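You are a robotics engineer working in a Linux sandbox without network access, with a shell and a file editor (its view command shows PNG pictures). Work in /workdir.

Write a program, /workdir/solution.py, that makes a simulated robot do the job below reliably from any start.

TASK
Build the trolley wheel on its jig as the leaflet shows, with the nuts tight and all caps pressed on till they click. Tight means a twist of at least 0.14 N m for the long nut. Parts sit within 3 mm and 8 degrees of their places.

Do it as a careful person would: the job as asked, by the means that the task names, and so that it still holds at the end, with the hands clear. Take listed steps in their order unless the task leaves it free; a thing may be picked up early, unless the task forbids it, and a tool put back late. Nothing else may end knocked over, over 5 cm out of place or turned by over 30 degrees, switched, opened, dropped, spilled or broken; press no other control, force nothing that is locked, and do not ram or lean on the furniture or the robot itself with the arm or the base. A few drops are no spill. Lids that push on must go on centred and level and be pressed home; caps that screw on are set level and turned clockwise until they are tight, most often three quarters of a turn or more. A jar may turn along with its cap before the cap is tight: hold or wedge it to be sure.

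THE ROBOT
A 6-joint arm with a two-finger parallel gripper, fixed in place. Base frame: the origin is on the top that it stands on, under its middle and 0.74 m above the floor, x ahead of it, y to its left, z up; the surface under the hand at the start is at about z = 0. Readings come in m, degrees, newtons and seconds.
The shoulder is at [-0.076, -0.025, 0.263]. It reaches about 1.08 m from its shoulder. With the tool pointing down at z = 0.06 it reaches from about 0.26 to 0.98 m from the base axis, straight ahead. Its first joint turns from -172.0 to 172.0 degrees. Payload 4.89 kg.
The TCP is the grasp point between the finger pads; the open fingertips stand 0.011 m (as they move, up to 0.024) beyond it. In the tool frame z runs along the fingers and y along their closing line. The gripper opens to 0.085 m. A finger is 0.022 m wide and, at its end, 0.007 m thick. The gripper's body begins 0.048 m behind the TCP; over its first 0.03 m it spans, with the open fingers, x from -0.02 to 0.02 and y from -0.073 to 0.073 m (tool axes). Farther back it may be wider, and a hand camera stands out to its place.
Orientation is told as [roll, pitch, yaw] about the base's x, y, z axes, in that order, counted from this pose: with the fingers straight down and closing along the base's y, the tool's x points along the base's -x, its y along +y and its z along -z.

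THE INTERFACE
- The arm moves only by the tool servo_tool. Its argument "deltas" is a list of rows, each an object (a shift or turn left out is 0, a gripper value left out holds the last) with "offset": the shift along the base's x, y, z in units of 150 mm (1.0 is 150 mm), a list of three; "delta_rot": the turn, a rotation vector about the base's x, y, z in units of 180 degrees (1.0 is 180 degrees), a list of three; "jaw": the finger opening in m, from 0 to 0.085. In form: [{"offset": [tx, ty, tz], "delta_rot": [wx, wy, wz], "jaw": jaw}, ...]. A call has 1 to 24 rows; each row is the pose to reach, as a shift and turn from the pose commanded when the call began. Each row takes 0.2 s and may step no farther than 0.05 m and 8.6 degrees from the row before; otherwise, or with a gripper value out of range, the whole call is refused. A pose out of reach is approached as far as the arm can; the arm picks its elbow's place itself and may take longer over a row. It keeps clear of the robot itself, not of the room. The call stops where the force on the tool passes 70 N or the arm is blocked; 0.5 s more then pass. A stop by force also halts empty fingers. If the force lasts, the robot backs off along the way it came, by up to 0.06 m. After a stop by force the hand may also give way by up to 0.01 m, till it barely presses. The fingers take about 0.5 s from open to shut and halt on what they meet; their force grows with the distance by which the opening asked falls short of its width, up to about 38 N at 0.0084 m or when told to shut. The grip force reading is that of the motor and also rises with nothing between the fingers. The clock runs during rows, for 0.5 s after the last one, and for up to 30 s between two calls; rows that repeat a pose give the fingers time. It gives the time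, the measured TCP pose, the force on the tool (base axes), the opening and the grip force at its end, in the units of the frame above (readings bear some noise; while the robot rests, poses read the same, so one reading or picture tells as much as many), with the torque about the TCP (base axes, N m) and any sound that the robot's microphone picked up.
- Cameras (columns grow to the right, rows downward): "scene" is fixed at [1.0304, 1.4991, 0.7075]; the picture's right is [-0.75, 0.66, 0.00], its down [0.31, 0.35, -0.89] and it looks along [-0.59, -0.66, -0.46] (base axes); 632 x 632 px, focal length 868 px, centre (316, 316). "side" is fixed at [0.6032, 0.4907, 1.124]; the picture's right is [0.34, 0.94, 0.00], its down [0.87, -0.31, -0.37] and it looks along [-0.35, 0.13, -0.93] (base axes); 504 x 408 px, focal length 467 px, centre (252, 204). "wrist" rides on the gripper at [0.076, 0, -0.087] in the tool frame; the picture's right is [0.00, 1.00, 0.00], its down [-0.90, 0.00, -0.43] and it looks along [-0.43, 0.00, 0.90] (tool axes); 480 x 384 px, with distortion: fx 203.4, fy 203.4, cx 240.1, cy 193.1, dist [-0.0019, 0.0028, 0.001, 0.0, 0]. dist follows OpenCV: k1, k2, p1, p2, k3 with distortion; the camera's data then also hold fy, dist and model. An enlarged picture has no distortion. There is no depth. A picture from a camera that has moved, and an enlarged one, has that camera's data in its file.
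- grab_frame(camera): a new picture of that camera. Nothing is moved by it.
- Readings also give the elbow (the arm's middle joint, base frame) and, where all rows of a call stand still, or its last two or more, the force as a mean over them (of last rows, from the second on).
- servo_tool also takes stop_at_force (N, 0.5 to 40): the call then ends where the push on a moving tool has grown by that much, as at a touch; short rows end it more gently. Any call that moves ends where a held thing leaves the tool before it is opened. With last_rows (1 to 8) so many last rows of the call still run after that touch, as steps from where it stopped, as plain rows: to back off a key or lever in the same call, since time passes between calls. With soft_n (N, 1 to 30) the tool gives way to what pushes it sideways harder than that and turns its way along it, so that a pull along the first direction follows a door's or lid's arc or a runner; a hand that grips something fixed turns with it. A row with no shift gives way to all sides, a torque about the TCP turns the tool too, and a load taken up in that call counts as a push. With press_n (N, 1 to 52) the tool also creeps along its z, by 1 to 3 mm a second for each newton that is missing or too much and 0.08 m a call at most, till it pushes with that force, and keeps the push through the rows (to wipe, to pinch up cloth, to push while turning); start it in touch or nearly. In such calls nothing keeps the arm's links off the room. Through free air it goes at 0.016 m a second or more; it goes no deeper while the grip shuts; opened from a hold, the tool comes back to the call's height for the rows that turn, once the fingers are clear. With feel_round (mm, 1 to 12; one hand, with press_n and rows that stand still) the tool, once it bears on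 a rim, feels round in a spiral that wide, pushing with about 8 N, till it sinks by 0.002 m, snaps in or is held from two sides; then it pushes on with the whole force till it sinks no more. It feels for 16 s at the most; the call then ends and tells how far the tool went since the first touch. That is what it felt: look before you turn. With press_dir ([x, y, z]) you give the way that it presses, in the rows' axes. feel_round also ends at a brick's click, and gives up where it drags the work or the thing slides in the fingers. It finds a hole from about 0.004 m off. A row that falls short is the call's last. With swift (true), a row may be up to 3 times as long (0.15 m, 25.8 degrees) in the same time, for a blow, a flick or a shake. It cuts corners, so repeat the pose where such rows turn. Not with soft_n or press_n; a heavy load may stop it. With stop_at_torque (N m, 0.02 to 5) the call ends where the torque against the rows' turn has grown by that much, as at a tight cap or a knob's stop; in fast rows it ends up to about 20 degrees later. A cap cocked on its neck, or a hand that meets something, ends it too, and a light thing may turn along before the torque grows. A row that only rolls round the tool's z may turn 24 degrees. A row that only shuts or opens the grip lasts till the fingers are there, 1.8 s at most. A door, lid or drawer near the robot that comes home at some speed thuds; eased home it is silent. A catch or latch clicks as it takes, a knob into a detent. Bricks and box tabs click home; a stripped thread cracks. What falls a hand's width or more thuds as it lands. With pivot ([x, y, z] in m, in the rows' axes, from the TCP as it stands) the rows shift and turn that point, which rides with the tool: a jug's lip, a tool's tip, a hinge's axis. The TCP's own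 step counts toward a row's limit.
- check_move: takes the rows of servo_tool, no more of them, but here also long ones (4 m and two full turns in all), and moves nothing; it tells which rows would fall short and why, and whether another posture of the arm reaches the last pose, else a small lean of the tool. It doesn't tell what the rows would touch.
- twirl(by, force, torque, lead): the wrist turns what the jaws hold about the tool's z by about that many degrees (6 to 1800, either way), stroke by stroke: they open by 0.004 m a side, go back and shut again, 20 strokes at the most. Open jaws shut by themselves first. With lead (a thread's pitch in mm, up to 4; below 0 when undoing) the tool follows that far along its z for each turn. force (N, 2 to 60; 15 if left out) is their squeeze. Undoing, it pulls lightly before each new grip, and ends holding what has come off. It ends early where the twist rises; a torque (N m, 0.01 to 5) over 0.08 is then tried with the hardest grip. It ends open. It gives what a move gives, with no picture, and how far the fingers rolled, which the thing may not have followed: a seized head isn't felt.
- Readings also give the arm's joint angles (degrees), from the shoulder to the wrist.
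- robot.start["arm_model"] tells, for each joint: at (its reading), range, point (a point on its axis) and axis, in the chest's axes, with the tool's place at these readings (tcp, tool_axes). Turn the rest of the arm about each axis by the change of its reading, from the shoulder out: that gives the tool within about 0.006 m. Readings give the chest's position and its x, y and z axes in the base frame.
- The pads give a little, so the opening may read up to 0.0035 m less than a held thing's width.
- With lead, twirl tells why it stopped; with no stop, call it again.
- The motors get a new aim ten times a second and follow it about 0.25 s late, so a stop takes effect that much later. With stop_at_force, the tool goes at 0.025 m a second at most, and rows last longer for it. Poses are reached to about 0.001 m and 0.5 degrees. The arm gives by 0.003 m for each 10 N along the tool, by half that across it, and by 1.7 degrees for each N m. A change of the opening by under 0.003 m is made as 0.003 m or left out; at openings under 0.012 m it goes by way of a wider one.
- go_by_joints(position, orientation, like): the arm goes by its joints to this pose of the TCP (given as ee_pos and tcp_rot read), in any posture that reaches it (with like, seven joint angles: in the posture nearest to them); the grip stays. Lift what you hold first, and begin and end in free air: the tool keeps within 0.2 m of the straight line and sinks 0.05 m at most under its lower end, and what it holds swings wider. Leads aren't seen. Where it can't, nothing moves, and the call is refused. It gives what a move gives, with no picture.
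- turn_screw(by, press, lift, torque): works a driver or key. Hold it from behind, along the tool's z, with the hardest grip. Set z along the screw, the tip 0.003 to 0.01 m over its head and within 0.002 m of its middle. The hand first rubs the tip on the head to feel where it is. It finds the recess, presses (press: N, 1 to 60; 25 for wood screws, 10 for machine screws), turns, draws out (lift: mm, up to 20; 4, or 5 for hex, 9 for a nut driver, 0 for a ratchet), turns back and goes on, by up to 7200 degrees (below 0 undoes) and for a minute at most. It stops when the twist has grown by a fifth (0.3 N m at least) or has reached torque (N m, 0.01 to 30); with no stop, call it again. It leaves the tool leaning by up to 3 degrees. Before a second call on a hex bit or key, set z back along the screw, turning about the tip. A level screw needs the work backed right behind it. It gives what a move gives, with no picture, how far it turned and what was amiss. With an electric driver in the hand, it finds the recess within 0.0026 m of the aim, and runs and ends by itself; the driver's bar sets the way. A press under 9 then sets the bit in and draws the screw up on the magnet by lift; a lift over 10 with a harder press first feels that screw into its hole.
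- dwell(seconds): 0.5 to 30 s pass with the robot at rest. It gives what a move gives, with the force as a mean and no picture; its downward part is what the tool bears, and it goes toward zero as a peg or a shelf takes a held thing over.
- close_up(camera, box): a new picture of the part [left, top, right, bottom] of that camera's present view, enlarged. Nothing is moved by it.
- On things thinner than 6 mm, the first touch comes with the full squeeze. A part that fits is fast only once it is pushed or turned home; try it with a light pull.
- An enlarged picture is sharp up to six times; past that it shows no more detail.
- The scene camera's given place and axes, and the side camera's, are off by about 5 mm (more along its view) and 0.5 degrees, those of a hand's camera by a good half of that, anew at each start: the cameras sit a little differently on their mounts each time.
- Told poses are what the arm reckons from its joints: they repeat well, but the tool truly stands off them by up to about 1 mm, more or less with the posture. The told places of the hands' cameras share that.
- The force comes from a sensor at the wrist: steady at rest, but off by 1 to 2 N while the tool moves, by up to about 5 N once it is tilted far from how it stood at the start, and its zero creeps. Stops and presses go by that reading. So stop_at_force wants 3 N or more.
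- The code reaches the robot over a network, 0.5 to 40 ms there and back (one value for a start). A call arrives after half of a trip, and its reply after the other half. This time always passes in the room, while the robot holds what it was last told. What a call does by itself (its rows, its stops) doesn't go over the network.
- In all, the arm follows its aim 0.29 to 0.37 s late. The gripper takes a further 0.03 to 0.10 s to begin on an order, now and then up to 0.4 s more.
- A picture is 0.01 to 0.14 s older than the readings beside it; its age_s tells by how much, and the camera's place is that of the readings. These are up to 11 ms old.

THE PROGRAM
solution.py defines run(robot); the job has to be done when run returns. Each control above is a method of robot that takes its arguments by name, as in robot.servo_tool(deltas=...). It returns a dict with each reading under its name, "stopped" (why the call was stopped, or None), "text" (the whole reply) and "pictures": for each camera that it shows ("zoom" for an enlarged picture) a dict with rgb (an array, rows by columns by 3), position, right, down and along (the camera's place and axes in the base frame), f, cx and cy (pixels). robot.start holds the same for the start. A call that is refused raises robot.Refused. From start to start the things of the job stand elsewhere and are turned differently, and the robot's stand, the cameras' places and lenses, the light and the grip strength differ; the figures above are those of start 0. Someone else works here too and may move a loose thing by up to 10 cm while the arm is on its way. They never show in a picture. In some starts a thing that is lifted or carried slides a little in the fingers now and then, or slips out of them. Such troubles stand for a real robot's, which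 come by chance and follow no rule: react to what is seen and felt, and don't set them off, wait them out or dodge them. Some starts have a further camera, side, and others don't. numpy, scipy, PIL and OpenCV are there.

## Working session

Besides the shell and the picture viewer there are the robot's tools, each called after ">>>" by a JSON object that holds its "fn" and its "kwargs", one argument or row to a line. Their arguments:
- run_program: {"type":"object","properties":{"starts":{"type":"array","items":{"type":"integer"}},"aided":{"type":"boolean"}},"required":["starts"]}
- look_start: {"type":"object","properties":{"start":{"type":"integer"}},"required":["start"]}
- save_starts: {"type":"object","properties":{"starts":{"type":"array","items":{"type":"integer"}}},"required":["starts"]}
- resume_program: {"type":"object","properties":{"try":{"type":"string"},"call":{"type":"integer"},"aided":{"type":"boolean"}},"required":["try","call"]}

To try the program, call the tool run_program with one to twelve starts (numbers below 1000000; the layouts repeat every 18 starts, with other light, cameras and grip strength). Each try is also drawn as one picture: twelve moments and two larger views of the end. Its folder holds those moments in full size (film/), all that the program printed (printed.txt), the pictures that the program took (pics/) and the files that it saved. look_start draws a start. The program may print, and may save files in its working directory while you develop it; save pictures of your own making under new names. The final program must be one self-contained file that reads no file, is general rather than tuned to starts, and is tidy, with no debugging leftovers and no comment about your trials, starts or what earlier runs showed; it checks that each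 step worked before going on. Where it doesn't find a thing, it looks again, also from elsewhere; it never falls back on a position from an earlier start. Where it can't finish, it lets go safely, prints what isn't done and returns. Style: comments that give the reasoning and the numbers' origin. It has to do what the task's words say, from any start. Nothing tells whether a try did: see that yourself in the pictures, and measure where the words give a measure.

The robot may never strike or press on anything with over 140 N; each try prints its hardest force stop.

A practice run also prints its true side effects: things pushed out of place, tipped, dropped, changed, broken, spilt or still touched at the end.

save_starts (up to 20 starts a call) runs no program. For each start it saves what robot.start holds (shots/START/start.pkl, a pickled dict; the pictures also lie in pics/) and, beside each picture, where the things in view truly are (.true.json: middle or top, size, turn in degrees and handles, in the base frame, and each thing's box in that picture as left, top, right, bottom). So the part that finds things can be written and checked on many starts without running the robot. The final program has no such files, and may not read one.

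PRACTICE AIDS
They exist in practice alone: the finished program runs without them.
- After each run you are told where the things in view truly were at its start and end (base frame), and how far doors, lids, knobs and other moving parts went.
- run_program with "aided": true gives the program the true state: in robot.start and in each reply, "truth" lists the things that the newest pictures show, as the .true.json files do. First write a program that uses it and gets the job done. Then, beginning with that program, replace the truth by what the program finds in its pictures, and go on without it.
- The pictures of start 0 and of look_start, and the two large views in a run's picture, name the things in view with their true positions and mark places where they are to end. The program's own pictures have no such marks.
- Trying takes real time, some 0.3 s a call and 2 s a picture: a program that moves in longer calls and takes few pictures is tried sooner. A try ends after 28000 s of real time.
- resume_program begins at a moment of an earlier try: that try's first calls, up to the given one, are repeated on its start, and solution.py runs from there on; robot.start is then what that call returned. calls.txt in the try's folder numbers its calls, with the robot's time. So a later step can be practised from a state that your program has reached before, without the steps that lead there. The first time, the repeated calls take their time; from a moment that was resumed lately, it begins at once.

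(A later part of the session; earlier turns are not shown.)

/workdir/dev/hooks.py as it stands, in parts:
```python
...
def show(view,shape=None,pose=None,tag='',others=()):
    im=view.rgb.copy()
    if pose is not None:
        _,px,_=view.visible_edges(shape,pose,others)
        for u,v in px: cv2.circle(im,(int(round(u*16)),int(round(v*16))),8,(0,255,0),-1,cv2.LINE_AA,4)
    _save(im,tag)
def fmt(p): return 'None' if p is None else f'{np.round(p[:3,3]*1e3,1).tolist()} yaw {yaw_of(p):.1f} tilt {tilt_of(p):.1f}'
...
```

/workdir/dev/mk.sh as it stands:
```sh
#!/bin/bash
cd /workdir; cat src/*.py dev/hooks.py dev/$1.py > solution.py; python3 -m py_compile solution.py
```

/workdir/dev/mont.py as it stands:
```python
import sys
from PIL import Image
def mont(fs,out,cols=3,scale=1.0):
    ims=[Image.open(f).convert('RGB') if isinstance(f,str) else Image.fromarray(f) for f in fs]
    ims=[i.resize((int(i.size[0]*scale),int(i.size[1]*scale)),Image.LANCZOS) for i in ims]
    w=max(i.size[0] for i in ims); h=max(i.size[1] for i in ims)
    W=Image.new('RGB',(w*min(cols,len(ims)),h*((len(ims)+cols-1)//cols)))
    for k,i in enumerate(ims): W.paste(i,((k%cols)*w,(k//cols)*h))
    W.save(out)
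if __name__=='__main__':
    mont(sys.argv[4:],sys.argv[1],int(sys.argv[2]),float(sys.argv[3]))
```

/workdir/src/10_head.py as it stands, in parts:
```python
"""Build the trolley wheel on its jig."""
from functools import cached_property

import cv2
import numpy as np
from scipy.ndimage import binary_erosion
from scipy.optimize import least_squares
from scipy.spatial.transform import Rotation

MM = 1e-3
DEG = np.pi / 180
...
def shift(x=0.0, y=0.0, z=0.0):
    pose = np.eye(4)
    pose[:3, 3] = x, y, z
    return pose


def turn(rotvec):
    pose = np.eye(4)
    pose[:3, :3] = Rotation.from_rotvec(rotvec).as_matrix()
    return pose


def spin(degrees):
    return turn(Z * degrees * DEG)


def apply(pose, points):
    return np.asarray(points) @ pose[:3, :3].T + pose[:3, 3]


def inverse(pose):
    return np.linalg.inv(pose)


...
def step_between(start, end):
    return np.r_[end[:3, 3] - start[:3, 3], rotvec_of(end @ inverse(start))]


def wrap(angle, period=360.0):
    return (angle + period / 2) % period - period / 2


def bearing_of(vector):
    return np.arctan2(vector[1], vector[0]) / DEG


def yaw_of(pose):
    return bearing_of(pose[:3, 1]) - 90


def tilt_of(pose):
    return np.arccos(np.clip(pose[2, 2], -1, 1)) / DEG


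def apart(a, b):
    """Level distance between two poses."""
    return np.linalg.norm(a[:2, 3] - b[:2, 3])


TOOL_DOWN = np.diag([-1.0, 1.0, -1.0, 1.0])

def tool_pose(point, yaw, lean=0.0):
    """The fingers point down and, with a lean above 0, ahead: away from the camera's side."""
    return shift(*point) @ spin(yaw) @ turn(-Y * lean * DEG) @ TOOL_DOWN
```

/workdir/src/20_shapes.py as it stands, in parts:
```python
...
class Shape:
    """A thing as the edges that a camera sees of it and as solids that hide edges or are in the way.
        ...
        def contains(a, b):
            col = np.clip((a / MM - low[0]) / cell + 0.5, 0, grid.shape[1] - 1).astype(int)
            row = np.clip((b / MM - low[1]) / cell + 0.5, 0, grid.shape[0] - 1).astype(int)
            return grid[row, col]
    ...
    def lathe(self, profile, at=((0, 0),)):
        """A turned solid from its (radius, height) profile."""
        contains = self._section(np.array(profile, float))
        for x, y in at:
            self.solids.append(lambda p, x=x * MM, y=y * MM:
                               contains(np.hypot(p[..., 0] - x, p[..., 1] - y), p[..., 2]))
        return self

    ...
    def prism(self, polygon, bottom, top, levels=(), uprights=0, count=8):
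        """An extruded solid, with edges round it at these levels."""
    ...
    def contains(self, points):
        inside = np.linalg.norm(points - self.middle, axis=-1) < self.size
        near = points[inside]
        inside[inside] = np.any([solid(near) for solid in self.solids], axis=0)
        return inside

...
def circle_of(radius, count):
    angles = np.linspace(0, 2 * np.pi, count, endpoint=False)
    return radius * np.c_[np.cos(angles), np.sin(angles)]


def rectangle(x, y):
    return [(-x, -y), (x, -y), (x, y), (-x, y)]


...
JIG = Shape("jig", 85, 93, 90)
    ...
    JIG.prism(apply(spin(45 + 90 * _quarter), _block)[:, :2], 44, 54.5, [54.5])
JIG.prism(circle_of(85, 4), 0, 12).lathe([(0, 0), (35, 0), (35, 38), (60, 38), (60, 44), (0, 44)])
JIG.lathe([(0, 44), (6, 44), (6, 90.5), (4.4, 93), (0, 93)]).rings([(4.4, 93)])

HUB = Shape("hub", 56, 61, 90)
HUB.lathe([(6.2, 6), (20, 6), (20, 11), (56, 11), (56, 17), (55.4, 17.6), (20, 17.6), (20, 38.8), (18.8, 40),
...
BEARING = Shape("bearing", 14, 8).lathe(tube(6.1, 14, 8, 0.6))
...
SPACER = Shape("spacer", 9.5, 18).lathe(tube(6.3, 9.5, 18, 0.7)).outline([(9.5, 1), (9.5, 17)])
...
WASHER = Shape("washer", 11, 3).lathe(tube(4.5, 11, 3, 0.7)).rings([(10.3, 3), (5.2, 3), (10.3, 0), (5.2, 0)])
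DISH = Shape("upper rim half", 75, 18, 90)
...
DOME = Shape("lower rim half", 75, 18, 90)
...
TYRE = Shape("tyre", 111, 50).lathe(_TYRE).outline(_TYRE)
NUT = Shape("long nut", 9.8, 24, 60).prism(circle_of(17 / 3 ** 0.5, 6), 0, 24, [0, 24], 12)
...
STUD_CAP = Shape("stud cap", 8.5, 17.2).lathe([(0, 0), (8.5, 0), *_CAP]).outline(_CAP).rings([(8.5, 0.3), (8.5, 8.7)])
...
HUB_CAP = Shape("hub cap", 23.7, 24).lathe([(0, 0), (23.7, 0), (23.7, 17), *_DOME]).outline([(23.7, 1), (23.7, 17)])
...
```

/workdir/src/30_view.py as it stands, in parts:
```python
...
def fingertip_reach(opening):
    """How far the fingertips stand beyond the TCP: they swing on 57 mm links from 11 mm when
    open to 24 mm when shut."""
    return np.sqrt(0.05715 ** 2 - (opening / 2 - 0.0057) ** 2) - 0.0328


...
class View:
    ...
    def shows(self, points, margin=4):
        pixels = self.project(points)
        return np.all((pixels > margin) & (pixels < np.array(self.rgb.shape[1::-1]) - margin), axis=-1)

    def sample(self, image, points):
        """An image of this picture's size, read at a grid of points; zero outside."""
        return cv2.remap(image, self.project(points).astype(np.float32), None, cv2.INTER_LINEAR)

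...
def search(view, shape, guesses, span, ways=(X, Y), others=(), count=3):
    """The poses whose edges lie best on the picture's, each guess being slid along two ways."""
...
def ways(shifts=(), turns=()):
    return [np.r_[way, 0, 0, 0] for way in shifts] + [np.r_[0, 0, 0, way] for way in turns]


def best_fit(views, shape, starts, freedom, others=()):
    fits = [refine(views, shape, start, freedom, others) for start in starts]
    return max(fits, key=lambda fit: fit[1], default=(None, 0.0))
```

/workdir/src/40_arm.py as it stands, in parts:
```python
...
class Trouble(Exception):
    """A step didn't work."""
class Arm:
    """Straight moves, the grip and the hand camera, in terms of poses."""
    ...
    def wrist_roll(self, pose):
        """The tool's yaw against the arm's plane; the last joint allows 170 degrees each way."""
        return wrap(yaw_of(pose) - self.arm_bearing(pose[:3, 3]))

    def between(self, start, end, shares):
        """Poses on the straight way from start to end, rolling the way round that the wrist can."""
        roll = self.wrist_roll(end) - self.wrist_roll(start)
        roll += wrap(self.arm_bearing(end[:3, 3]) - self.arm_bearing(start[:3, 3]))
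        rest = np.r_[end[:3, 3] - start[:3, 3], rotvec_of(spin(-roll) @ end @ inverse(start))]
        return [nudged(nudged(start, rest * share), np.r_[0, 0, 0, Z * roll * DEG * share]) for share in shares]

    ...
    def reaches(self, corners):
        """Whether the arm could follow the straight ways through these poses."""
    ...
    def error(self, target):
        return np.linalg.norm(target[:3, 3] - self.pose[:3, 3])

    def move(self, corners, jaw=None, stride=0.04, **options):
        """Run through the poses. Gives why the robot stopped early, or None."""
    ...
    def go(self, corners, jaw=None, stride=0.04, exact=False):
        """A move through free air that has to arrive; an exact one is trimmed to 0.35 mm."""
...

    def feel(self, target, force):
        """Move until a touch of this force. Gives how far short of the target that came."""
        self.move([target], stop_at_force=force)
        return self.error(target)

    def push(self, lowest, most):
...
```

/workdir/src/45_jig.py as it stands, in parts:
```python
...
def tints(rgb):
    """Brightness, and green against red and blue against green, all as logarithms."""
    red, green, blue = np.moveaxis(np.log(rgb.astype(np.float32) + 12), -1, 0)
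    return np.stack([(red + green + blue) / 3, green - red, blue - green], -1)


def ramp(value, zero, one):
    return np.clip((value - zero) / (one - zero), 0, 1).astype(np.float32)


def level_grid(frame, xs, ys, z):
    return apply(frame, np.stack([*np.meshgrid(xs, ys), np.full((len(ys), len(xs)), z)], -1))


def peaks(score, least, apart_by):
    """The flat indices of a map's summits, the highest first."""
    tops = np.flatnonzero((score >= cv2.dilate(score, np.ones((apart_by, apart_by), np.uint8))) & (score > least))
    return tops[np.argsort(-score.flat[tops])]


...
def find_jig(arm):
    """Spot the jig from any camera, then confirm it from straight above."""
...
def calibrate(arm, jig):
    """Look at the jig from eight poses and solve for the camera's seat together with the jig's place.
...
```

```bash
cd /workdir && python3 - <<'EOF'
import re
s=open('src/10_head.py').read()
s=s.replace('''"""Build the trolley wheel on its jig."""
from functools import cached_property
''','''"""Build the trolley wheel on its jig."""
import heapq
from collections import namedtuple
from functools import cached_property
from itertools import product
''').replace('from scipy.spatial.transform','from scipy.spatial import cKDTree\nfrom scipy.spatial.transform')
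s=s.replace('''TOOL_DOWN =''','''def raised(pose, height):
    return shift(z=height) @ pose


TOOL_DOWN =''')
open('src/10_head.py','w').write(s)
s=open('src/20_shapes.py').read()
s=s.replace('''JIG.prism(circle_of(85, 4), 0, 12).lathe([(0, 0), (35, 0), (35, 38), (60, 38), (60, 44), (0, 44)])''',
'''JIG.prism(circle_of(83.5, 4), 0, 13).lathe([(0, 0), (30, 0), (30, 36), (56, 36), (56, 44), (0, 44)])''')
s=s.replace('''HUB = Shape("hub"''','''RACK = Shape("washer rack", 115, 24, 180).prism(rectangle(67.5, 93), 0, 8, [8], count=20)
RACK.lathe([(0, 8), (7, 8), (7, 17), (4, 17), (4, 24), (0, 24)], [(-45.5, y) for y in (-73, -25, 23, 71)])

STAND = Shape("robot's plate", 280, 125).prism([(-120, -220), (160, -220), (160, 140), (-120, 140)], 80, 125)

# The room that the leaflet may take up: its foot is along x and it leans back by 31 degrees.
LEAFLET = Shape("leaflet", 500, 300)
LEAFLET.solids.append(lambda p: (np.abs(p[..., 0]) < 0.36) & (p[..., 1] > 0.6 * p[..., 2]) & (p[..., 1] < 0.25))

HUB = Shape("hub"''')
open('src/20_shapes.py','w').write(s)
s=open('src/40_arm.py').read()
s=s.replace('''    def feel(self, target, force):
        """Move until a touch of this force. Gives how far short of the target that came."""
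        self.move([target], stop_at_force=force)
        return self.error(target)
''','''    def feel(self, target, stride=0.005):
        """Move until a light touch (the moving sensor is off by 2 N). Gives how far short that came."""
        self.move([target], stride=stride, stop_at_force=4)
        return self.error(target)
''')
open('src/40_arm.py','w').write(s)
EOF
cat > src/50_bench.py <<'EOF'
# ---------------------------------------------------------------- the hand among the things

class Thing:
    def __init__(self, shape, pose):
        self.shape, self.pose = shape, pose

    def __iter__(self):
        return iter((self.shape, self.pose))

    @property
    def middle(self):
        return apply(self.pose, self.shape.middle)

    @property
    def skin(self):
        return apply(self.pose, self.shape.skin)

    @property
    def lying(self):
        return tilt_of(self.pose) > 45


def hand_boxes(opening, width):
    """The room that the hand takes while it shuts from an opening to a width.

    Each row is a box in the tool frame that runs back without end: x from and to, |y| from and
    to, and the z of its front. They are the pads, their backs, linkage, body, camera and wrist.
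    """
    inner, outer, tips = width / 2, opening / 2, fingertip_reach(width)
    return np.array([(-0.011, 0.011, inner, outer + 0.007, tips), (-0.011, 0.011, inner, outer + 0.014, tips - 0.005),
                     (-0.014, 0.014, inner, outer + 0.032, tips - 0.038), (-0.02, 0.02, -0.073, 0.073, -0.048),
                     (-0.045, 0.045, -0.073, 0.073, -0.078), (0.045, 0.1, -0.025, 0.025, -0.068),
                     (-0.06, 0.06, -0.06, 0.06, -0.15)])


def hand_points(opening, width):
    return np.array([(x, side * y, front - back) for x0, x1, y0, y1, front in hand_boxes(opening, width)
                     for x, y, side, back in product(np.linspace(x0, x1, 4), np.linspace(y0, y1, 5), (1, -1), (0, 0.05))])


def clearance(points, tool, opening, width):
    """The gap between the hand and the points that stand higher than its lowest corner."""
    lowest = apply(tool, hand_points(opening, width))[:, 2].min()
    if lowest < 0.2 * MM:
        return -1.0
    x, y, z = apply(inverse(tool), points[points[:, 2] > lowest - 0.7 * MM]).T
    return min(np.max([x0 - x, x - x1, y0 - np.abs(y), np.abs(y) - y1, z - front], 0).min(initial=1)
               for x0, x1, y0, y1, front in hand_boxes(opening, width))


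# A way to place the hand. Its cost counts like millimetres of missing clearance.
Option = namedtuple("Option", "cost tool opening width part", defaults=(Arm.OPEN, Arm.OPEN, None))


class Room:
    """What stands where, and how the hand gets about among it."""

    def __init__(self, arm, jig):
        self.arm, self.jig = arm, jig
        self.fixed, self.built, self.loose = [Thing(JIG, jig), Thing(STAND, np.eye(4))], [], []

    def near(self, point, distance, without=None):
        return [thing for thing in self.fixed + self.built + self.loose if thing is not without
                and np.linalg.norm((thing.middle - point)[:2]) < distance + thing.shape.size]

    def filled(self, points, without=None):
        """Which points lie in the bench or in a thing."""
        return np.any([points[..., 2] < 0] + [shape.contains(apply(inverse(pose), points))
                       for shape, pose in self.near(np.zeros(3), 2, without) if shape is not LEAFLET], 0)

    def ranked(self, options, without=None, also=()):
        """The options that touch nothing, the best first; 8 mm of clearance are enough."""
        if not options:
            return
        around = options[0].tool[:3, 3]
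        points = np.vstack([thing.skin for thing in (*self.near(around, 0.5, without), *also)])
        points = points[points[:, 2] > 0.3 * (np.linalg.norm((points - around)[:, :2], axis=1) - 0.28)]
        queue = []
        for k, option in enumerate(options):
            roll = self.arm.wrist_roll(option.tool)
            if abs(roll) < 162:
                cost = option.cost + abs(roll - self.arm.wrist_roll(self.arm.aim)) / 180 + max(abs(roll) - 130, 0) / 30
                heapq.heappush(queue, (cost, False, k))
        while queue:
            cost, checked, k = heapq.heappop(queue)
            if checked:
                yield options[k]
            elif (gap := clearance(points, *options[k][1:4])) > 0.7 * MM:
                heapq.heappush(queue, (cost + max(8 - gap / MM, 0) ** 2 / 4, True, k))

    def choose(self, options, without=None):
        """The best option that the arm can reach from above, or None."""
        for option, _ in zip(self.ranked(options, without), range(25)):
            if self.arm.reaches([raised(option.tool, 0.03), option.tool]):
                return option
        return None

    def travel(self, target, jaw=None, exact=False):
        """Up, across and down, no higher than the things on the way need: what slips out of the
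        fingers then has only a short way to fall."""
        arm, cell, margin = self.arm, 5 * MM, 15 * MM

        def cells(points):
            return tuple(np.clip(points[:, :2] / cell + 250, 0, 499).astype(int).T)

        points = np.vstack([thing.skin for thing in self.near(target[:3, 3], 2)])
        relief = np.full((500, 500), 0.005, np.float32)
        np.maximum.at(relief, cells(points), points[:, 2])
        relief = cv2.dilate(relief, cv2.getStructuringElement(cv2.MORPH_ELLIPSE, (9, 9)))
        probes = hand_points(max(arm.opening, jaw or 0), min(arm.opening, jaw or 1))
        if arm.held:
            probes = np.vstack([probes, arm.held.skin[::7]])
        step = step_between(arm.aim, target)
        swing = abs(arm.wrist_roll(target) - arm.wrist_roll(arm.aim)) * DEG + np.linalg.norm(step[3:5])
        count = int((np.linalg.norm(step[:2]) + 0.15 * swing) / 0.02) + 3
        poses = arm.between(arm.aim, target, np.linspace(0, 1, count))
        levels = np.array([pose[2, 3] + max((relief[cells(at)] + margin - at[:, 2]).max(), 0)
                           for pose in poses for at in [apply(pose, probes)]])
        # One rise and one fall, each a step wider than needed, since the arm cuts corners.
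        levels = np.minimum(np.maximum.accumulate(levels), np.maximum.accumulate(levels[::-1])[::-1])
        levels = np.max([levels, np.r_[levels[1:], 0], np.r_[0, levels[:-1]]], 0)
        corners = [raised(pose, level - pose[2, 3]) for pose, level in zip(poses, levels)]
        arm.go([corners[0], *corners, corners[-1], target], jaw, exact=exact)

    def views_of(self, thing, count=2, slack=0.008):
        """Close-ups of a thing from places well apart, which together give its depth."""
        arm, middle, size = self.arm, thing.middle, thing.shape.size
        marks = apply(thing.pose, np.c_[circle_of(thing.shape.radius, 6), np.full(6, thing.shape.height)])
        options = []
        for yaw, ahead, aside in product(range(0, 360, 30), (0, 0.05), (0, -0.06, 0.06)):
            place = middle + apply(spin(yaw), [ahead, aside, 0])
            out = place[:2] - arm.axis  # the arm is at ease from 0.38 to 0.85 m from its axis
            place[:2] += out * (np.clip(np.linalg.norm(out), 0.38, 0.85) / np.linalg.norm(out) - 1)
            tool = tool_pose([*place[:2], max(middle[2] + 0.07, 0.13) + 1.2 * size], yaw)
            lens = tool @ arm.camera
            right, down, depth = apply(inverse(lens), middle)
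            rays = marks[:, None] + (lens[:3, 3] - marks[:, None]) * np.linspace(0.02, 0.6, 40)[:, None]
            # Lower in the picture than this, the fingers get in the way.
            if abs(right) + size < 0.95 * depth and -0.8 * depth + size < down < 0.18 * depth:
                hidden = self.filled(rays, thing).any(1).mean()
                options.append(Option(20 * hidden + 15 * apart(lens, shift(*middle)) + 5 * apart(tool, arm.aim), tool))
        views = []
        for _ in range(count):
            option = self.choose([option for option in options
                                  if all(apart(option.tool @ arm.camera, view.pose) > 0.075 for view in views)])
            if option is None:
                raise Trouble(f"there is no way to look at the {thing.shape.name}")
            self.travel(option.tool, arm.OPEN)
            views.append(arm.look(middle, size + slack))
        return views


# ---------------------------------------------------------------- finding the parts

# Each shape's colour, and the radii in mm between which it shows that colour from above.
LOOKS = {RACK: ("dark", 0, 65), HUB: ("bright", 22, 52), DOME: ("red", 25, 70), DISH: ("red", 25, 70),
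         TYRE: ("dark", 72, 105), HUB_CAP: ("dark", 0, 21), BEARING: ("red", 8.4, 11.6), WASHER: ("bright", 5, 10),
         SPACER: ("gold", 0, 8), NUT: ("gold", 0, 8), STUD_CAP: ("gold", 0, 8)}
ROLLING = {NUT: 8.5 * MM, SPACER: SPACER.radius, STUD_CAP: STUD_CAP.radius, HUB_CAP: HUB_CAP.radius,
           BEARING: BEARING.radius}  # what can lie on its side, with its axis that high
LEVEL_WAYS = ways([X * 0.01, Y * 0.01], [Z * 0.2])
ALL_WAYS = ways(np.eye(3) * 0.006, np.eye(3) * 0.15)


def resting_poses(shape, foot):
    """The ways in which a shape can stand, and lie, with its middle over this point."""
    step = 10 if shape is NUT else 5
    families = [[shift(*foot) @ spin(yaw) for yaw in range(0, shape.symmetry or 1, step)]]
    if shape in ROLLING:
        families.append([shift(*foot + Z * ROLLING[shape]) @ spin(yaw) @ turn(X * 90 * DEG) @ shift(*-shape.middle)
                         for yaw in range(0, 360 if shape in (STUD_CAP, HUB_CAP) else 180, 15)])
    return families


class Bench(Room):
    """Keeps track of the parts. Its frame has x along the bench, away from the robot."""

    def __init__(self, arm):
        super().__init__(arm, calibrate(arm, find_jig(arm)))
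        outward = bearing_of(self.jig[:2, 3] - arm.axis)
        self.frame = shift(*self.jig[:3, 3]) @ spin(outward + wrap(yaw_of(self.jig) + 45 - outward, 90))
        view = arm.look(self.jig[:3, 3], 0.16)
        colours = tints(view.rgb).reshape(-1, 3)
        self.wood = np.median(colours[colours[:, 2] < np.median(colours[:, 2]) + 0.05], 0)
        self.survey([RACK])
        if not self.loose:
            raise Trouble("the washer rack wasn't found")
        rack = self.loose.pop()
        if apply(inverse(rack.pose), self.jig[:3, 3])[0] > 0:  # its posts are on the jig's side
            rack.pose = rack.pose @ spin(180)
        # The rack lies toward the bench's front; the leaflet stands at the back, 0.19 m off or more.
        self.front = yaw_of(self.frame) + 90 * np.sign(apply(inverse(self.frame), rack.middle)[1])
        self.fixed += [rack, Thing(LEAFLET, shift(*self.jig[:3, 3]) @ spin(self.front + 90) @ shift(y=0.19))]

    def tinged(self, view, colour):
        """How much each pixel has of a colour. Against the wood, the tints are about (0.4, 0.2, 0.3)
        for steel, (-0.8, 0.2, 0.3) for rubber, (0, -0.7, 0.2) for red and (0, 0, -0.7) for brass."""
        light, green, blue = np.moveaxis(tints(view.rgb) - self.wood, -1, 0)
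        if colour == "gold":
            return ramp(blue, -0.15, -0.4)
        if colour == "red":
            return ramp(green, -0.15, -0.4)
        grey = ramp(blue, 0.06, 0.16) * ramp(green, -0.15, 0)
        return grey * (ramp(light, -0.3, 0) if colour == "bright" else ramp(light, -0.1, -0.9))

    def spots(self, view, look):
        """Points at the bench's level behind the patches of a picture that have this look."""
        colour, inner, outer = look
        cell = max(1, outer / 20)
        line = np.arange(-400, 400, cell) * MM
        grid = level_grid(shift(*view.eye[:2]), line, line, 0.015)
        half = int((1.25 * outer + 10) / cell)
        radius = np.hypot(*np.mgrid[-half:half + 1, -half:half + 1]) * cell
        face, around = (radius >= inner) & (radius <= outer), (radius > 1.15 * outer + 5) & (radius < half * cell)
        score = cv2.filter2D(view.sample(self.tinged(view, colour), grid), -1, face / face.sum() - around / around.sum())
        along, across, _ = np.moveaxis(apply(inverse(self.frame), grid), -1, 0)
        score[(np.abs(across) > 0.26) | ~view.shows(grid, 8)] = 0
        return grid.reshape(-1, 3)[peaks(score, 0.15, int(outer / cell) * 2 + 1)[:16]]

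    def feet(self, eye, spot, shape):
        """Where a shape that is seen in line with this spot may rest: on the first thing that the
        line meets, or on what is under or just beside its end."""
        face = Z * 0.7 * min(shape.height, 0.024 if shape in ROLLING else 1)

        def on_line(level):
            return spot + (eye - spot) * (level + face[2] - spot[2]) / (eye[2] - spot[2]) - face

        supports = [thing for thing in self.fixed + self.built if thing.shape not in (LEAFLET, STAND)]
        levels = {0.0}
        line = np.array([on_line(level) for level in np.arange(0.12, 0, -0.5 * MM)])
        for offset in ((0, 0), *circle_of(8 * MM, 4)) if shape.radius < 0.03 else ():
            hits = np.any([other.contains(apply(inverse(pose), line + [*offset, 0])) for other, pose in supports], 0)
            level = line[hits.argmax(), 2] + 0.5 * MM if hits.any() else 0.0
            if all(abs(level - known) > 3 * MM for known in levels):
                levels.add(level)
        if shape is WASHER and any(abs(level - 0.008) < MM for level in levels):
            levels.add(0.017)  # on one of the rack's posts
        return [on_line(level) for level in levels]

    def recognise(self, views, shapes, spot, span, without=None):
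        """The shape and pose that best explain what the views show at a spot, if any does."""
        others = [thing for thing in self.near(spot, 0.08, without) if thing.shape not in (LEAFLET, STAND)]
        fits = []
        for shape in shapes:
            for foot in self.feet(views[0].eye, spot, shape):
                for guesses in resting_poses(shape, foot):
                    starts = search(views[0], shape, guesses, span, others=others, count=2)
                    fits.append((*best_fit(views, shape, starts, LEVEL_WAYS, others), shape))
        pose, match, shape = max(fits, key=lambda fit: fit[1])
        if 0.25 < match < 0.8 and shape is not RACK:
            # It may be propped on something; the rack's edge tips a nut by up to 20 degrees.
            middle = apply(pose, shape.middle)
            starts = [shift(*middle) @ turn([*tip, 0]) @ shift(*-middle) @ pose
                      for tip in ((0, 0), *circle_of(15 * DEG, 6))]
            tipped, better = best_fit(views, shape, starts, ALL_WAYS, others)
            if better > match + 0.12:
                pose, match = tipped, better
        trace("recognise", views, shape, pose, match, others, fits)
        return Thing(shape, pose) if match > 0.55 else None

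    def scan(self, view, wanted):
        """Add to the loose things those of the wanted shapes that this picture leads to."""
        for look in sorted({LOOKS[shape] for shape in wanted}, key=lambda look: -look[2]):
            shapes = [shape for shape in LOOKS if LOOKS[shape] == look]
            for spot in self.spots(view, look):
                if not set(self.missing(wanted)) & set(shapes):
                    break
                sight = (spot - view.eye) / np.linalg.norm(spot - view.eye)
                if any(np.linalg.norm(np.cross(thing.middle - view.eye, sight)) < 0.9 * thing.shape.size
                       for thing in self.loose + self.built + self.fixed[:1] * (not self.built)
                       if LOOKS.get(thing.shape, ["gold"])[0] == look[0] and thing.shape.size < 8 * shapes[0].size):
                    continue
                span = 0.008 + 0.25 * shapes[0].size
                close = self.arm.look(spot, 1.2 * shapes[0].size + span)
                found = self.recognise([close], shapes, spot, span)
                if found and not any(np.linalg.norm(found.middle - thing.middle) < found.shape.size
                                     for thing in self.loose + self.built if thing.shape in shapes):
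                    self.loose.append(found)

    def missing(self, wanted):
        left = list(wanted)
        for thing in self.loose:
            if thing.shape in left:
                left.remove(thing.shape)
        return left

    def survey(self, wanted):
        """Forget the loose things and find them anew, looking across the bench from either side."""
        self.loose = []
        for along, side in ((0.1, 1), (0.3, 1), (-0.1, 1), (-0.1, -1), (0.1, -1), (0.3, -1), (0, -1), (0, 1), (0.2, 1)):
            if not self.missing(wanted):
                return
            place = apply(self.frame, [along, -0.04 * side, 0.24])
            out = place[:2] - self.arm.axis
            place[:2] += out * (np.clip(np.linalg.norm(out), 0.38, 0.85) / np.linalg.norm(out) - 1)
            tool = tool_pose(place, yaw_of(self.frame) + 90 * side)
            self.travel(tool, self.arm.OPEN)
            self.scan(self.arm.look(apply(tool, [0.02, 0, 0.24]), 0.22), wanted)

    def pin_down(self, thing):
        """Measure a loose thing from close by; it may have been moved since it was last seen."""
        views = self.views_of(thing, slack=0.012)
        eye = views[0].eye
        face = thing.middle + Z * 0.2 * thing.shape.height
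        spot = eye + (face - eye) * (0.015 - eye[2]) / (face[2] - eye[2])
        found = self.recognise(views, [thing.shape], spot, 0.012, thing)
        if found is None:
            raise Trouble(f"the {thing.shape.name} isn't where it was")
        thing.pose = found.pose


EOF
cat >> dev/hooks.py <<'EOF'
TRACE=[1]
def trace(tag,views,shape,pose,match,others=(),fits=None):
    extra=''
    if fits:
        best={}
        for p,m,s in fits:
            if p is not None:
                k=s.name[:6]+('-L' if tilt_of(p)>45 else ''); best[k]=max(best.get(k,0),m)
        extra=' '.join(f'{k}:{m:.2f}' for k,m in best.items())
    print(f'  [{_N[0]}] {tag} {shape.name} {fmt(pose)} m={match:.2f} {extra} t={time.process_time():.0f}')
    if TRACE[0]:
        for v in views: show(v,shape,pose,f'{tag} {shape.name} {match:.2f}',others)
EOF
cat > dev/exp17.py <<'EOF'
def run(robot):
    a=Arm(robot); b=Bench(a)
    wanted=[HUB,BEARING,BEARING,SPACER,DOME,TYRE,DISH,HUB_CAP]+[WASHER,NUT,STUD_CAP]*4
    b.survey(wanted)
    print('missing',[s.name for s in b.missing(wanted)],len(b.loose),'rack',np.round(apply(inverse(b.frame),b.fixed[2].middle),4),b.wood)
EOF
dev/mk.sh exp17
```

```text
(no output)
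```

>>> {"fn": "run_program", "kwargs": {
  "starts": [0,2,3,5,13,15]
}}

```text
start 0: the program ran to its end; ended at 64 s after 63 calls; force stops 0; side effects: none; picture: runs/024_start0/film.png
truly, at the start (base frame, m): 
truly, at the end (base frame, m): 
0, 0.0] yaw -0.1 tilt 0.0 m=0.94 hub ca:0.94 hub ca-L:0.32 t=5
  [9] recognise bearing [401.2, 565.8, 0.0] yaw 0.0 tilt 0.0 m=0.61 bearin:0.61 bearin-L:0.34 t=6
  [10] recognise bearing [162.7, 385.2, 0.0] yaw 0.0 tilt 0.0 m=0.61 bearin:0.61 bearin-L:0.42 t=6
  [11] recognise washer [271.0, 652.7, 17.0] yaw 0.0 tilt 0.0 m=1.00 washer:1.00 t=7
  [12] recognise washer [318.7, 652.8, 17.0] yaw 0.0 tilt 0.0 m=0.97 washer:0.97 t=7
  [13] recognise washer [366.6, 652.9, 17.0] yaw -0.0 tilt 0.0 m=0.96 washer:0.96 t=7
  [14] recognise washer [222.9, 652.6, 17.0] yaw -0.0 tilt 0.0 m=0.96 washer:0.96 t=7
  [15] recognise stud cap [324.4, 714.6, 8.0] yaw -0.0 tilt 0.0 m=0.95 spacer:0.50 spacer-L:0.29 long n:0.29 long n-L:0.35 stud c:0.95 stud c-L:0.42 t=10
  [16] recognise long nut [230.8, 592.2, 8.5] yaw 65.4 tilt 90.0 m=0.92 spacer:0.18 spacer-L:0.24 long n:0.24 long n-L:0.92 stud c:0.25 stud c-L:0.33 t=11
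  [17] recognise long nut [366.7, 472.3, 8.5] yaw -202.8 tilt 90.0 m=0.94 spacer:0.21 spacer-L:0.24 long n:0.23 long n-L:0.94 stud c:0.24 stud c-L:0.32 t=12
  [18] recognise long nut [359.5, 772.4, 16.5] yaw 28.7 tilt 90.0 m=0.97 spacer:0.17 spacer-L:0.29 long n:0.17 long n-L:0.97 stud c:0.23 stud c-L:0.46 t=13
  [19] recognise stud cap [417.0, 791.4, 0.0] yaw 0.0 tilt 0.0 m=0.98 spacer:0.40 spacer-L:0.30 long n:0.20 long n-L:0.51 stud c:0.98 stud c-L:0.63 t=14
  [20] recognise tyre [49.0, 1047.2, 0.0] yaw 0.0 tilt 0.0 m=0.15 tyre:0.15 t=14
  [21] recognise tyre [-63.6, 540.7, 0.0] yaw 0.0 tilt 0.0 m=0.21 tyre:0.21 t=14
  [22] recognise tyre [266.1, 702.9, 0.0] yaw -0.0 tilt 0.0 m=0.14 tyre:0.14 t=15
  [23] recognise upper rim half [343.7, 918.6, 0.0] yaw 59.5 tilt 0.0 m=0.85 lower :0.31 upper :0.85 t=15
  [24] recognise spacer [314.3, 598.4, 0.0] yaw 0.0 tilt 0.0 m=0.91 spacer:0.91 spacer-L:0.45 long n:0.32 long n-L:0.26 stud c:0.41 stud c-L:0.45 t=17
  [25] recognise stud cap [102.7, 544.1, 0.0] yaw 0.0 tilt 0.0 m=0.97 spacer:0.27 spacer-L:0.29 long n:0.28 long n-L:0.46 stud c:0.97 stud c-L:0.67 t=18
  [26] recognise long nut [87.1, 514.1, 8.5] yaw 3.2 tilt 90.0 m=0.98 spacer:0.15 spacer-L:0.27 long n:0.22 long n-L:0.98 stud c:0.24 stud c-L:0.50 t=19
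  [27] recognise tyre [247.6, 186.1, 0.0] yaw 0.3 tilt 0.0 m=0.88 tyre:0.88 t=19
  [28] recognise stud cap [91.4, 429.7, 0.0] yaw 0.0 tilt 0.0 m=1.00 spacer:0.37 spacer-L:0.37 long n:0.27 long n-L:0.41 stud c:1.00 stud c-L:0.63 t=20
missing [] 20 rack [ 0.1986 -0.0956  0.012 ] [ 5.133104   -0.19542456 -0.31709576]

start 2: the program ran to its end; ended at 97 s after 78 calls; force stops 0; side effects: none; picture: runs/024_start2/film.png
truly, at the start (base frame, m): 
truly, at the end (base frame, m): 
aw 31.6 tilt 0.0 m=0.96 lower :0.96 upper :0.30 t=5
  [9] recognise upper rim half [871.1, -200.8, 0.0] yaw 88.0 tilt 0.0 m=0.97 lower :0.35 upper :0.97 t=5
  [10] recognise hub [632.1, 20.5, -0.0] yaw 13.0 tilt 0.0 m=0.91 hub:0.91 t=6
  [11] recognise hub cap [581.1, -284.9, 0.0] yaw -0.1 tilt 0.0 m=0.84 hub ca:0.84 hub ca-L:0.13 t=6
  [12] recognise bearing [514.0, 46.2, 0.0] yaw -0.0 tilt 0.0 m=0.59 bearin:0.59 bearin-L:0.46 t=7
  [13] recognise washer [652.9, -217.9, 17.0] yaw 0.0 tilt 0.0 m=0.98 washer:0.98 t=7
  [14] recognise washer [652.9, -170.0, 17.0] yaw 0.0 tilt 0.0 m=0.98 washer:0.98 t=8
  [15] recognise washer [652.9, -265.8, 17.0] yaw 0.0 tilt 0.0 m=1.00 washer:1.00 t=8
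  [16] recognise washer [652.8, -121.9, 17.0] yaw -0.0 tilt 0.0 m=0.95 washer:0.95 t=8
  [17] recognise stud cap [597.8, -106.2, 0.0] yaw 0.0 tilt 0.0 m=0.98 spacer:0.36 spacer-L:0.25 long n:0.24 long n-L:0.36 stud c:0.98 stud c-L:0.37 t=9
  [18] recognise stud cap [649.0, -300.9, 0.0] yaw 0.0 tilt 0.0 m=0.92 spacer:0.23 spacer-L:0.27 long n:0.28 long n-L:0.30 stud c:0.92 stud c-L:0.35 t=10
  [19] recognise stud cap [470.8, -200.8, 0.0] yaw 0.0 tilt 0.0 m=0.96 spacer:0.36 spacer-L:0.29 long n:0.30 long n-L:0.38 stud c:0.96 stud c-L:0.42 t=11
  [20] recognise long nut [512.7, -235.7, 8.5] yaw 32.9 tilt 90.0 m=0.89 spacer:0.13 spacer-L:0.50 long n:0.28 long n-L:0.89 stud c:0.26 stud c-L:0.38 t=12
  [21] recognise long nut [335.0, -207.8, 8.5] yaw 70.0 tilt 90.0 m=1.00 spacer:0.20 spacer-L:0.25 long n:0.20 long n-L:1.00 stud c:0.29 stud c-L:0.36 t=13
  [22] recognise stud cap [385.2, -313.9, 0.0] yaw 0.0 tilt 0.0 m=0.96 spacer:0.43 spacer-L:0.27 long n:0.24 long n-L:0.35 stud c:0.96 stud c-L:0.63 t=14
  [23] recognise spacer [573.8, -209.6, 0.0] yaw 0.1 tilt 0.0 m=0.92 spacer:0.92 spacer-L:0.40 long n:0.43 long n-L:0.37 stud c:0.65 stud c-L:0.49 t=15
  [24] recognise tyre [1043.1, 48.3, 0.0] yaw -0.0 tilt 0.0 m=0.14 tyre:0.14 t=15
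  [25] recognise tyre [566.7, 8.5, 0.0] yaw -0.0 tilt 0.0 m=0.17 tyre:0.17 t=15
  [26] recognise tyre [702.2, -173.2, 0.0] yaw -0.0 tilt 0.0 m=0.15 tyre:0.15 t=15
  [27] recognise tyre [251.9, -46.5, -2.5] yaw 0.3 tilt 0.2 m=0.86 tyre:0.67 t=16
  [28] recognise bearing [472.7, -25.7, 14.0] yaw -237.9 tilt 90.0 m=0.36 bearin:0.27 bearin-L:0.36 t=17
  [29] recognise bearing [476.9, 180.2, 14.0] yaw 75.5 tilt 90.0 m=0.74 bearin:0.33 bearin-L:0.74 t=17
missing ['long nut', 'long nut'] 18 rack [ 0.1991 -0.0954  0.012 ] [ 5.21031    -0.15570211 -0.2814126 ]

start 3: the program ran to its end; ended at 65 s after 75 calls; force stops 0; side effects: none; picture: runs/024_start3/film.png
truly, at the start (base frame, m): 
truly, at the end (base frame, m): 
.0 tilt 0.0 m=0.96 washer:0.96 t=9
  [20] recognise washer [223.4, 602.8, 17.0] yaw -0.0 tilt 0.0 m=0.90 washer:0.90 t=10
  [21] recognise stud cap [293.1, 390.9, 0.0] yaw 0.0 tilt 0.0 m=0.97 spacer:0.32 spacer-L:0.26 long n:0.28 long n-L:0.35 stud c:0.97 stud c-L:0.49 t=11
  [22] recognise stud cap [230.0, 542.9, 0.0] yaw 0.0 tilt 0.0 m=0.88 spacer:0.33 spacer-L:0.23 long n:0.22 long n-L:0.37 stud c:0.88 stud c-L:0.40 t=12
  [23] recognise stud cap [119.9, 552.1, 0.0] yaw 0.0 tilt 0.0 m=0.92 spacer:0.39 spacer-L:0.31 long n:0.28 long n-L:0.41 stud c:0.92 stud c-L:0.45 t=13
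  [24] recognise stud cap [271.4, 306.3, 0.0] yaw 0.0 tilt 0.0 m=1.00 spacer:0.27 spacer-L:0.22 long n:0.20 long n-L:0.40 stud c:1.00 stud c-L:0.62 t=14
  [25] recognise long nut [317.4, 341.9, 8.5] yaw -264.8 tilt 90.0 m=0.94 spacer:0.18 spacer-L:0.26 long n:0.30 long n-L:0.94 stud c:0.28 stud c-L:0.47 t=15
  [26] recognise long nut [114.8, 697.6, 8.5] yaw -215.8 tilt 90.0 m=0.98 spacer:0.15 spacer-L:0.54 long n:0.30 long n-L:0.98 stud c:0.33 stud c-L:0.32 t=16
  [27] recognise spacer [347.3, 547.8, 0.0] yaw 0.1 tilt 0.0 m=0.91 spacer:0.91 spacer-L:0.35 long n:0.45 long n-L:0.34 stud c:0.64 stud c-L:0.41 t=17
  [28] recognise tyre [34.5, 492.4, 0.0] yaw -0.0 tilt 0.0 m=0.17 tyre:0.17 t=17
  [29] recognise tyre [59.2, 993.3, 0.0] yaw -0.0 tilt 0.0 m=0.16 tyre:0.16 t=17
  [30] recognise tyre [320.0, 654.7, 0.0] yaw -0.0 tilt 0.0 m=0.12 tyre:0.12 t=17
  [31] recognise upper rim half [326.6, 827.7, 0.0] yaw 44.6 tilt 0.0 m=0.86 lower :0.26 upper :0.86 t=18
  [32] recognise hub [-0.2, 1068.8, 0.0] yaw 23.2 tilt 0.0 m=0.17 hub:0.17 t=18
  [33] recognise hub [27.2, 443.9, 0.0] yaw 15.0 tilt 0.0 m=0.21 hub:0.21 t=18
  [34] recognise hub [16.3, 621.4, 0.0] yaw -0.5 tilt 0.0 m=0.13 hub:0.13 t=19
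  [35] recognise hub [61.7, 933.9, 0.0] yaw 44.9 tilt 0.0 m=0.11 hub:0.11 t=19
  [36] recognise hub [65.4, 564.7, 0.0] yaw 58.8 tilt 0.0 m=0.10 hub:0.10 t=19
  [37] recognise long nut [55.2, 711.7, 8.5] yaw -2.7 tilt 90.0 m=0.81 spacer:0.23 spacer-L:0.42 long n:0.23 long n-L:0.81 stud c:0.27 stud c-L:0.34 t=21
  [38] recognise tyre [249.7, 133.3, 0.0] yaw 0.2 tilt 0.0 m=0.85 tyre:0.85 t=21
  [39] recognise hub [72.7, 377.5, -0.0] yaw 41.2 tilt 0.0 m=0.77 hub:0.77 t=21
  [40] recognise long nut [189.2, 313.7, 8.5] yaw -229.0 tilt 90.0 m=0.95 spacer:0.22 spacer-L:0.30 long n:0.24 long n-L:0.95 stud c:0.41 stud c-L:0.30 t=23
missing [] 20 rack [ 0.1986 -0.0956  0.012 ] [ 5.0308757  -0.19856644 -0.28768206]

start 5: the program ran to its end; ended at 64 s after 66 calls; force stops 0; side effects: none; picture: runs/024_start5/film.png
truly, at the start (base frame, m): 
truly, at the end (base frame, m): 
=6
  [12] recognise bearing [356.5, 380.5, 0.0] yaw 0.1 tilt 0.0 m=0.98 bearin:0.98 bearin-L:0.39 t=7
  [13] recognise washer [270.4, 652.3, 17.0] yaw 0.0 tilt 0.0 m=0.98 washer:0.98 t=7
  [14] recognise washer [366.3, 652.2, 17.0] yaw -0.0 tilt 0.0 m=0.91 washer:0.91 t=7
  [15] recognise washer [318.4, 652.2, 17.0] yaw 0.0 tilt 0.0 m=0.97 washer:0.97 t=7
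  [16] recognise washer [222.4, 652.4, 17.0] yaw -0.0 tilt 0.0 m=0.98 washer:0.98 t=8
  [17] recognise stud cap [409.4, 699.3, 0.0] yaw 0.0 tilt 0.0 m=0.88 spacer:0.30 spacer-L:0.30 long n:0.23 long n-L:0.42 stud c:0.88 stud c-L:0.40 t=9
  [18] recognise stud cap [393.3, 600.7, 0.0] yaw 0.0 tilt 0.0 m=0.92 spacer:0.24 spacer-L:0.22 long n:0.23 long n-L:0.32 stud c:0.92 stud c-L:0.33 t=10
  [19] recognise stud cap [269.0, 597.5, 0.0] yaw 0.0 tilt 0.0 m=0.92 spacer:0.26 spacer-L:0.23 long n:0.25 long n-L:0.27 stud c:0.92 stud c-L:0.37 t=11
  [20] recognise long nut [304.5, 599.8, 8.5] yaw 25.1 tilt 90.0 m=1.00 spacer:0.15 spacer-L:0.42 long n:0.25 long n-L:1.00 stud c:0.31 stud c-L:0.24 t=12
  [21] recognise spacer [179.5, 317.0, 0.0] yaw 0.0 tilt 0.0 m=0.87 spacer:0.87 spacer-L:0.59 long n:0.31 long n-L:0.52 stud c:0.38 stud c-L:0.38 t=13
  [22] recognise long nut [375.3, 743.4, 16.5] yaw -263.9 tilt 90.0 m=0.96 spacer:0.16 spacer-L:0.25 long n:0.20 long n-L:0.96 stud c:0.23 stud c-L:0.43 t=15
  [23] recognise stud cap [309.3, 805.2, 8.5] yaw 81.1 tilt 90.0 m=0.42 spacer:0.21 spacer-L:0.22 long n:0.24 long n-L:0.27 stud c:0.41 stud c-L:0.42 t=16
  [24] recognise long nut [311.8, 828.2, 8.5] yaw 61.4 tilt 90.0 m=0.90 spacer:0.17 spacer-L:0.27 long n:0.27 long n-L:0.90 stud c:0.37 stud c-L:0.39 t=17
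  [25] recognise long nut [400.3, 449.6, 8.5] yaw 23.3 tilt 90.0 m=0.98 spacer:0.16 spacer-L:0.20 long n:0.18 long n-L:0.98 stud c:0.25 stud c-L:0.31 t=18
  [26] recognise tyre [-50.4, 541.4, 0.0] yaw -0.0 tilt 0.0 m=0.14 tyre:0.14 t=18
  [27] recognise tyre [24.8, 1066.0, 0.0] yaw 0.0 tilt 0.0 m=0.18 tyre:0.18 t=18
  [28] recognise tyre [272.7, 703.0, 0.0] yaw -0.0 tilt 0.0 m=0.15 tyre:0.15 t=18
  [29] recognise upper rim half [294.5, 942.7, 0.0] yaw 36.2 tilt 0.0 m=0.87 lower :0.26 upper :0.87 t=19
  [30] recognise stud cap [316.8, 801.3, 0.0] yaw -0.0 tilt 0.0 m=0.64 spacer:0.28 spacer-L:0.28 long n:0.37 long n-L:0.27 stud c:0.64 stud c-L:0.56 t=20
  [31] recognise tyre [277.5, 170.9, 0.0] yaw 0.2 tilt 0.0 m=0.81 tyre:0.81 t=20
missing [] 20 rack [ 0.1993 -0.0952  0.012 ] [ 5.1802626  -0.12576962 -0.21602583]

start 13: the program ran to its end; ended at 91 s after 100 calls; force stops 0; side effects: none; picture: runs/024_start13/film.png
truly, at the start (base frame, m): 
truly, at the end (base frame, m): 
, 0.0] yaw -0.0 tilt 0.0 m=0.15 tyre:0.15 t=30
  [43] recognise tyre [-55.4, 621.9, 0.0] yaw -0.0 tilt 0.0 m=0.17 tyre:0.17 t=30
  [44] recognise tyre [315.6, 708.2, 0.0] yaw -0.0 tilt 0.0 m=0.09 tyre:0.09 t=30
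  [45] recognise lower rim half [3.5, 859.0, 0.0] yaw 70.7 tilt 0.0 m=0.70 lower :0.70 upper :0.31 t=31
  [46] recognise upper rim half [357.3, 949.1, 0.0] yaw 58.8 tilt 0.0 m=0.87 lower :0.25 upper :0.87 t=32
  [47] recognise hub cap [-24.1, 509.3, 23.7] yaw -56.3 tilt 90.0 m=0.27 hub ca:0.23 hub ca-L:0.27 t=33
  [48] recognise hub cap [-54.4, 1090.7, 23.7] yaw -133.5 tilt 90.0 m=0.22 hub ca:0.09 hub ca-L:0.22 t=33
  [49] recognise hub cap [182.2, 549.8, 23.7] yaw -60.0 tilt 90.0 m=0.28 hub ca:0.17 hub ca-L:0.28 t=35
  [50] recognise hub cap [65.6, 611.1, 23.7] yaw -146.8 tilt 90.0 m=0.42 hub ca:0.14 hub ca-L:0.42 t=36
  [51] recognise hub cap [26.5, 967.0, 23.7] yaw 59.6 tilt 90.0 m=0.15 hub ca:0.11 hub ca-L:0.15 t=36
  [52] recognise hub cap [-54.8, 980.1, 23.7] yaw -205.8 tilt 90.0 m=0.31 hub ca:0.14 hub ca-L:0.31 t=37
  [53] recognise hub cap [-45.7, 603.0, 23.7] yaw -153.9 tilt 90.0 m=0.34 hub ca:0.15 hub ca-L:0.34 t=37
  [54] recognise hub cap [359.0, 755.0, 31.7] yaw -179.5 tilt 90.0 m=0.29 hub ca:0.15 hub ca-L:0.29 t=38
  [55] recognise hub cap [235.2, 750.1, 31.7] yaw -90.9 tilt 90.0 m=0.18 hub ca:0.17 hub ca-L:0.18 t=39
  [56] recognise hub cap [44.2, 553.2, 23.7] yaw 39.9 tilt 90.0 m=0.20 hub ca:0.15 hub ca-L:0.20 t=40
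  [57] recognise hub cap [358.0, 677.5, 23.7] yaw 61.2 tilt 90.0 m=0.24 hub ca:0.12 hub ca-L:0.24 t=41
  [58] recognise hub cap [239.9, 678.4, 31.7] yaw -59.3 tilt 90.0 m=0.21 hub ca:0.08 hub ca-L:0.21 t=42
  [59] recognise hub cap [-59.8, 651.5, 0.0] yaw -0.0 tilt 0.0 m=0.43 hub ca:0.43 hub ca-L:0.41 t=43
  [60] recognise hub cap [305.7, 670.7, 23.7] yaw 0.9 tilt 90.0 m=0.22 hub ca:0.11 hub ca-L:0.22 t=44
  [61] recognise hub cap [271.8, 754.3, 23.7] yaw -180.2 tilt 90.0 m=0.19 hub ca:0.10 hub ca-L:0.19 t=45
  [62] recognise hub cap [5.0, 1014.0, 23.7] yaw -223.8 tilt 90.0 m=0.20 hub ca:0.13 hub ca-L:0.20 t=45
  [63] recognise tyre [185.3, 246.7, -3.7] yaw 0.1 tilt 0.8 m=0.86 tyre:0.62 t=46
  [64] recognise hub cap [364.2, 239.9, 0.0] yaw -0.0 tilt 0.0 m=0.86 hub ca:0.86 hub ca-L:0.20 t=46
  [65] recognise stud cap [243.5, 409.2, 0.0] yaw 0.0 tilt 0.0 m=0.85 spacer:0.29 spacer-L:0.18 long n:0.19 long n-L:0.24 stud c:0.85 stud c-L:0.39 t=48
missing [] 20 rack [ 0.1992 -0.0957  0.012 ] [ 4.9976773  -0.17612934 -0.3026557 ]

start 15: the program ran to its end; ended at 61 s after 59 calls; force stops 0; side effects: none; picture: runs/024_start15/film.png
truly, at the start (base frame, m): 
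truly, at the end (base frame, m): 
0 m=0.14 tyre:0.14 t=4
  [5] recognise tyre [164.8, 293.9, 0.0] yaw 0.1 tilt 0.0 m=0.77 tyre:0.77 t=4
  [6] recognise lower rim half [69.5, 900.7, 0.0] yaw 58.8 tilt 0.0 m=0.91 lower :0.91 upper :0.30 t=4
  [7] recognise hub [49.6, 692.5, -0.0] yaw 60.3 tilt 0.0 m=0.79 hub:0.79 t=5
  [8] recognise hub cap [212.1, 596.4, 0.0] yaw -0.1 tilt 0.0 m=0.85 hub ca:0.85 hub ca-L:0.21 t=6
  [9] recognise bearing [-109.9, 453.3, 13.6] yaw -66.6 tilt 87.9 m=0.83 bearin:0.24 bearin-L:0.68 t=6
  [10] recognise washer [221.1, 653.3, 17.0] yaw -0.0 tilt 0.0 m=0.98 washer:0.98 t=6
  [11] recognise washer [269.1, 653.4, 17.0] yaw -0.0 tilt 0.0 m=0.94 washer:0.94 t=7
  [12] recognise washer [173.1, 653.3, 17.0] yaw -0.0 tilt 0.0 m=0.94 washer:0.94 t=7
  [13] recognise washer [317.0, 653.4, 17.0] yaw -0.0 tilt 0.0 m=0.99 washer:0.99 t=7
  [14] recognise stud cap [263.8, 455.5, 0.0] yaw 0.0 tilt 0.0 m=0.99 spacer:0.22 spacer-L:0.17 long n:0.26 long n-L:0.30 stud c:0.99 stud c-L:0.41 t=8
  [15] recognise stud cap [314.9, 594.8, 0.0] yaw 0.0 tilt 0.0 m=0.89 spacer:0.24 spacer-L:0.23 long n:0.26 long n-L:0.25 stud c:0.89 stud c-L:0.30 t=9
  [16] recognise stud cap [319.9, 547.0, 0.0] yaw 0.0 tilt 0.0 m=0.89 spacer:0.27 spacer-L:0.22 long n:0.29 long n-L:0.30 stud c:0.89 stud c-L:0.32 t=10
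  [17] recognise long nut [257.3, 549.7, 8.5] yaw 75.7 tilt 90.0 m=0.99 spacer:0.17 spacer-L:0.57 long n:0.33 long n-L:0.99 stud c:0.32 stud c-L:0.31 t=11
  [18] recognise stud cap [21.6, 531.2, 0.0] yaw 0.0 tilt 0.0 m=1.00 spacer:0.27 spacer-L:0.29 long n:0.31 long n-L:0.43 stud c:1.00 stud c-L:0.60 t=12
  [19] recognise long nut [144.1, 594.1, 8.5] yaw 85.9 tilt 90.0 m=0.97 spacer:0.19 spacer-L:0.50 long n:0.34 long n-L:0.97 stud c:0.27 stud c-L:0.46 t=13
  [20] recognise long nut [40.4, 582.3, 8.5] yaw 65.1 tilt 90.0 m=1.00 spacer:0.23 spacer-L:0.36 long n:0.27 long n-L:1.00 stud c:0.34 stud c-L:0.45 t=14
  [21] recognise spacer [275.7, 591.8, 0.0] yaw 0.1 tilt 0.0 m=0.95 spacer:0.95 spacer-L:0.30 long n:0.54 long n-L:0.32 stud c:0.66 stud c-L:0.38 t=15
  [22] recognise upper rim half [293.2, 931.4, 0.0] yaw 27.3 tilt 0.0 m=0.93 lower :0.26 upper :0.93 t=16
  [23] recognise long nut [322.6, 723.9, 16.5] yaw -234.2 tilt 90.0 m=0.99 spacer:0.14 spacer-L:0.51 long n:0.28 long n-L:0.99 stud c:0.33 stud c-L:0.45 t=18
  [24] recognise bearing [346.0, 271.5, 0.0] yaw 0.2 tilt 0.0 m=0.99 bearin:0.99 bearin-L:0.33 t=19
missing [] 20 rack [ 0.1989 -0.0956  0.012 ] [ 5.2293587  -0.13604069 -0.24397755]
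```

```bash
cd /workdir && python3 dev/mont.py tmp/a.png 4 1 runs/024_start2/v012.jpg runs/024_start2/v028.jpg runs/024_start2/v029.jpg runs/024_start2/v027.jpg runs/024_start0/v009.jpg runs/024_start5/v012.jpg runs/024_start5/v023.jpg runs/024_start13/v063.jpg
```

```text
(no output)
```

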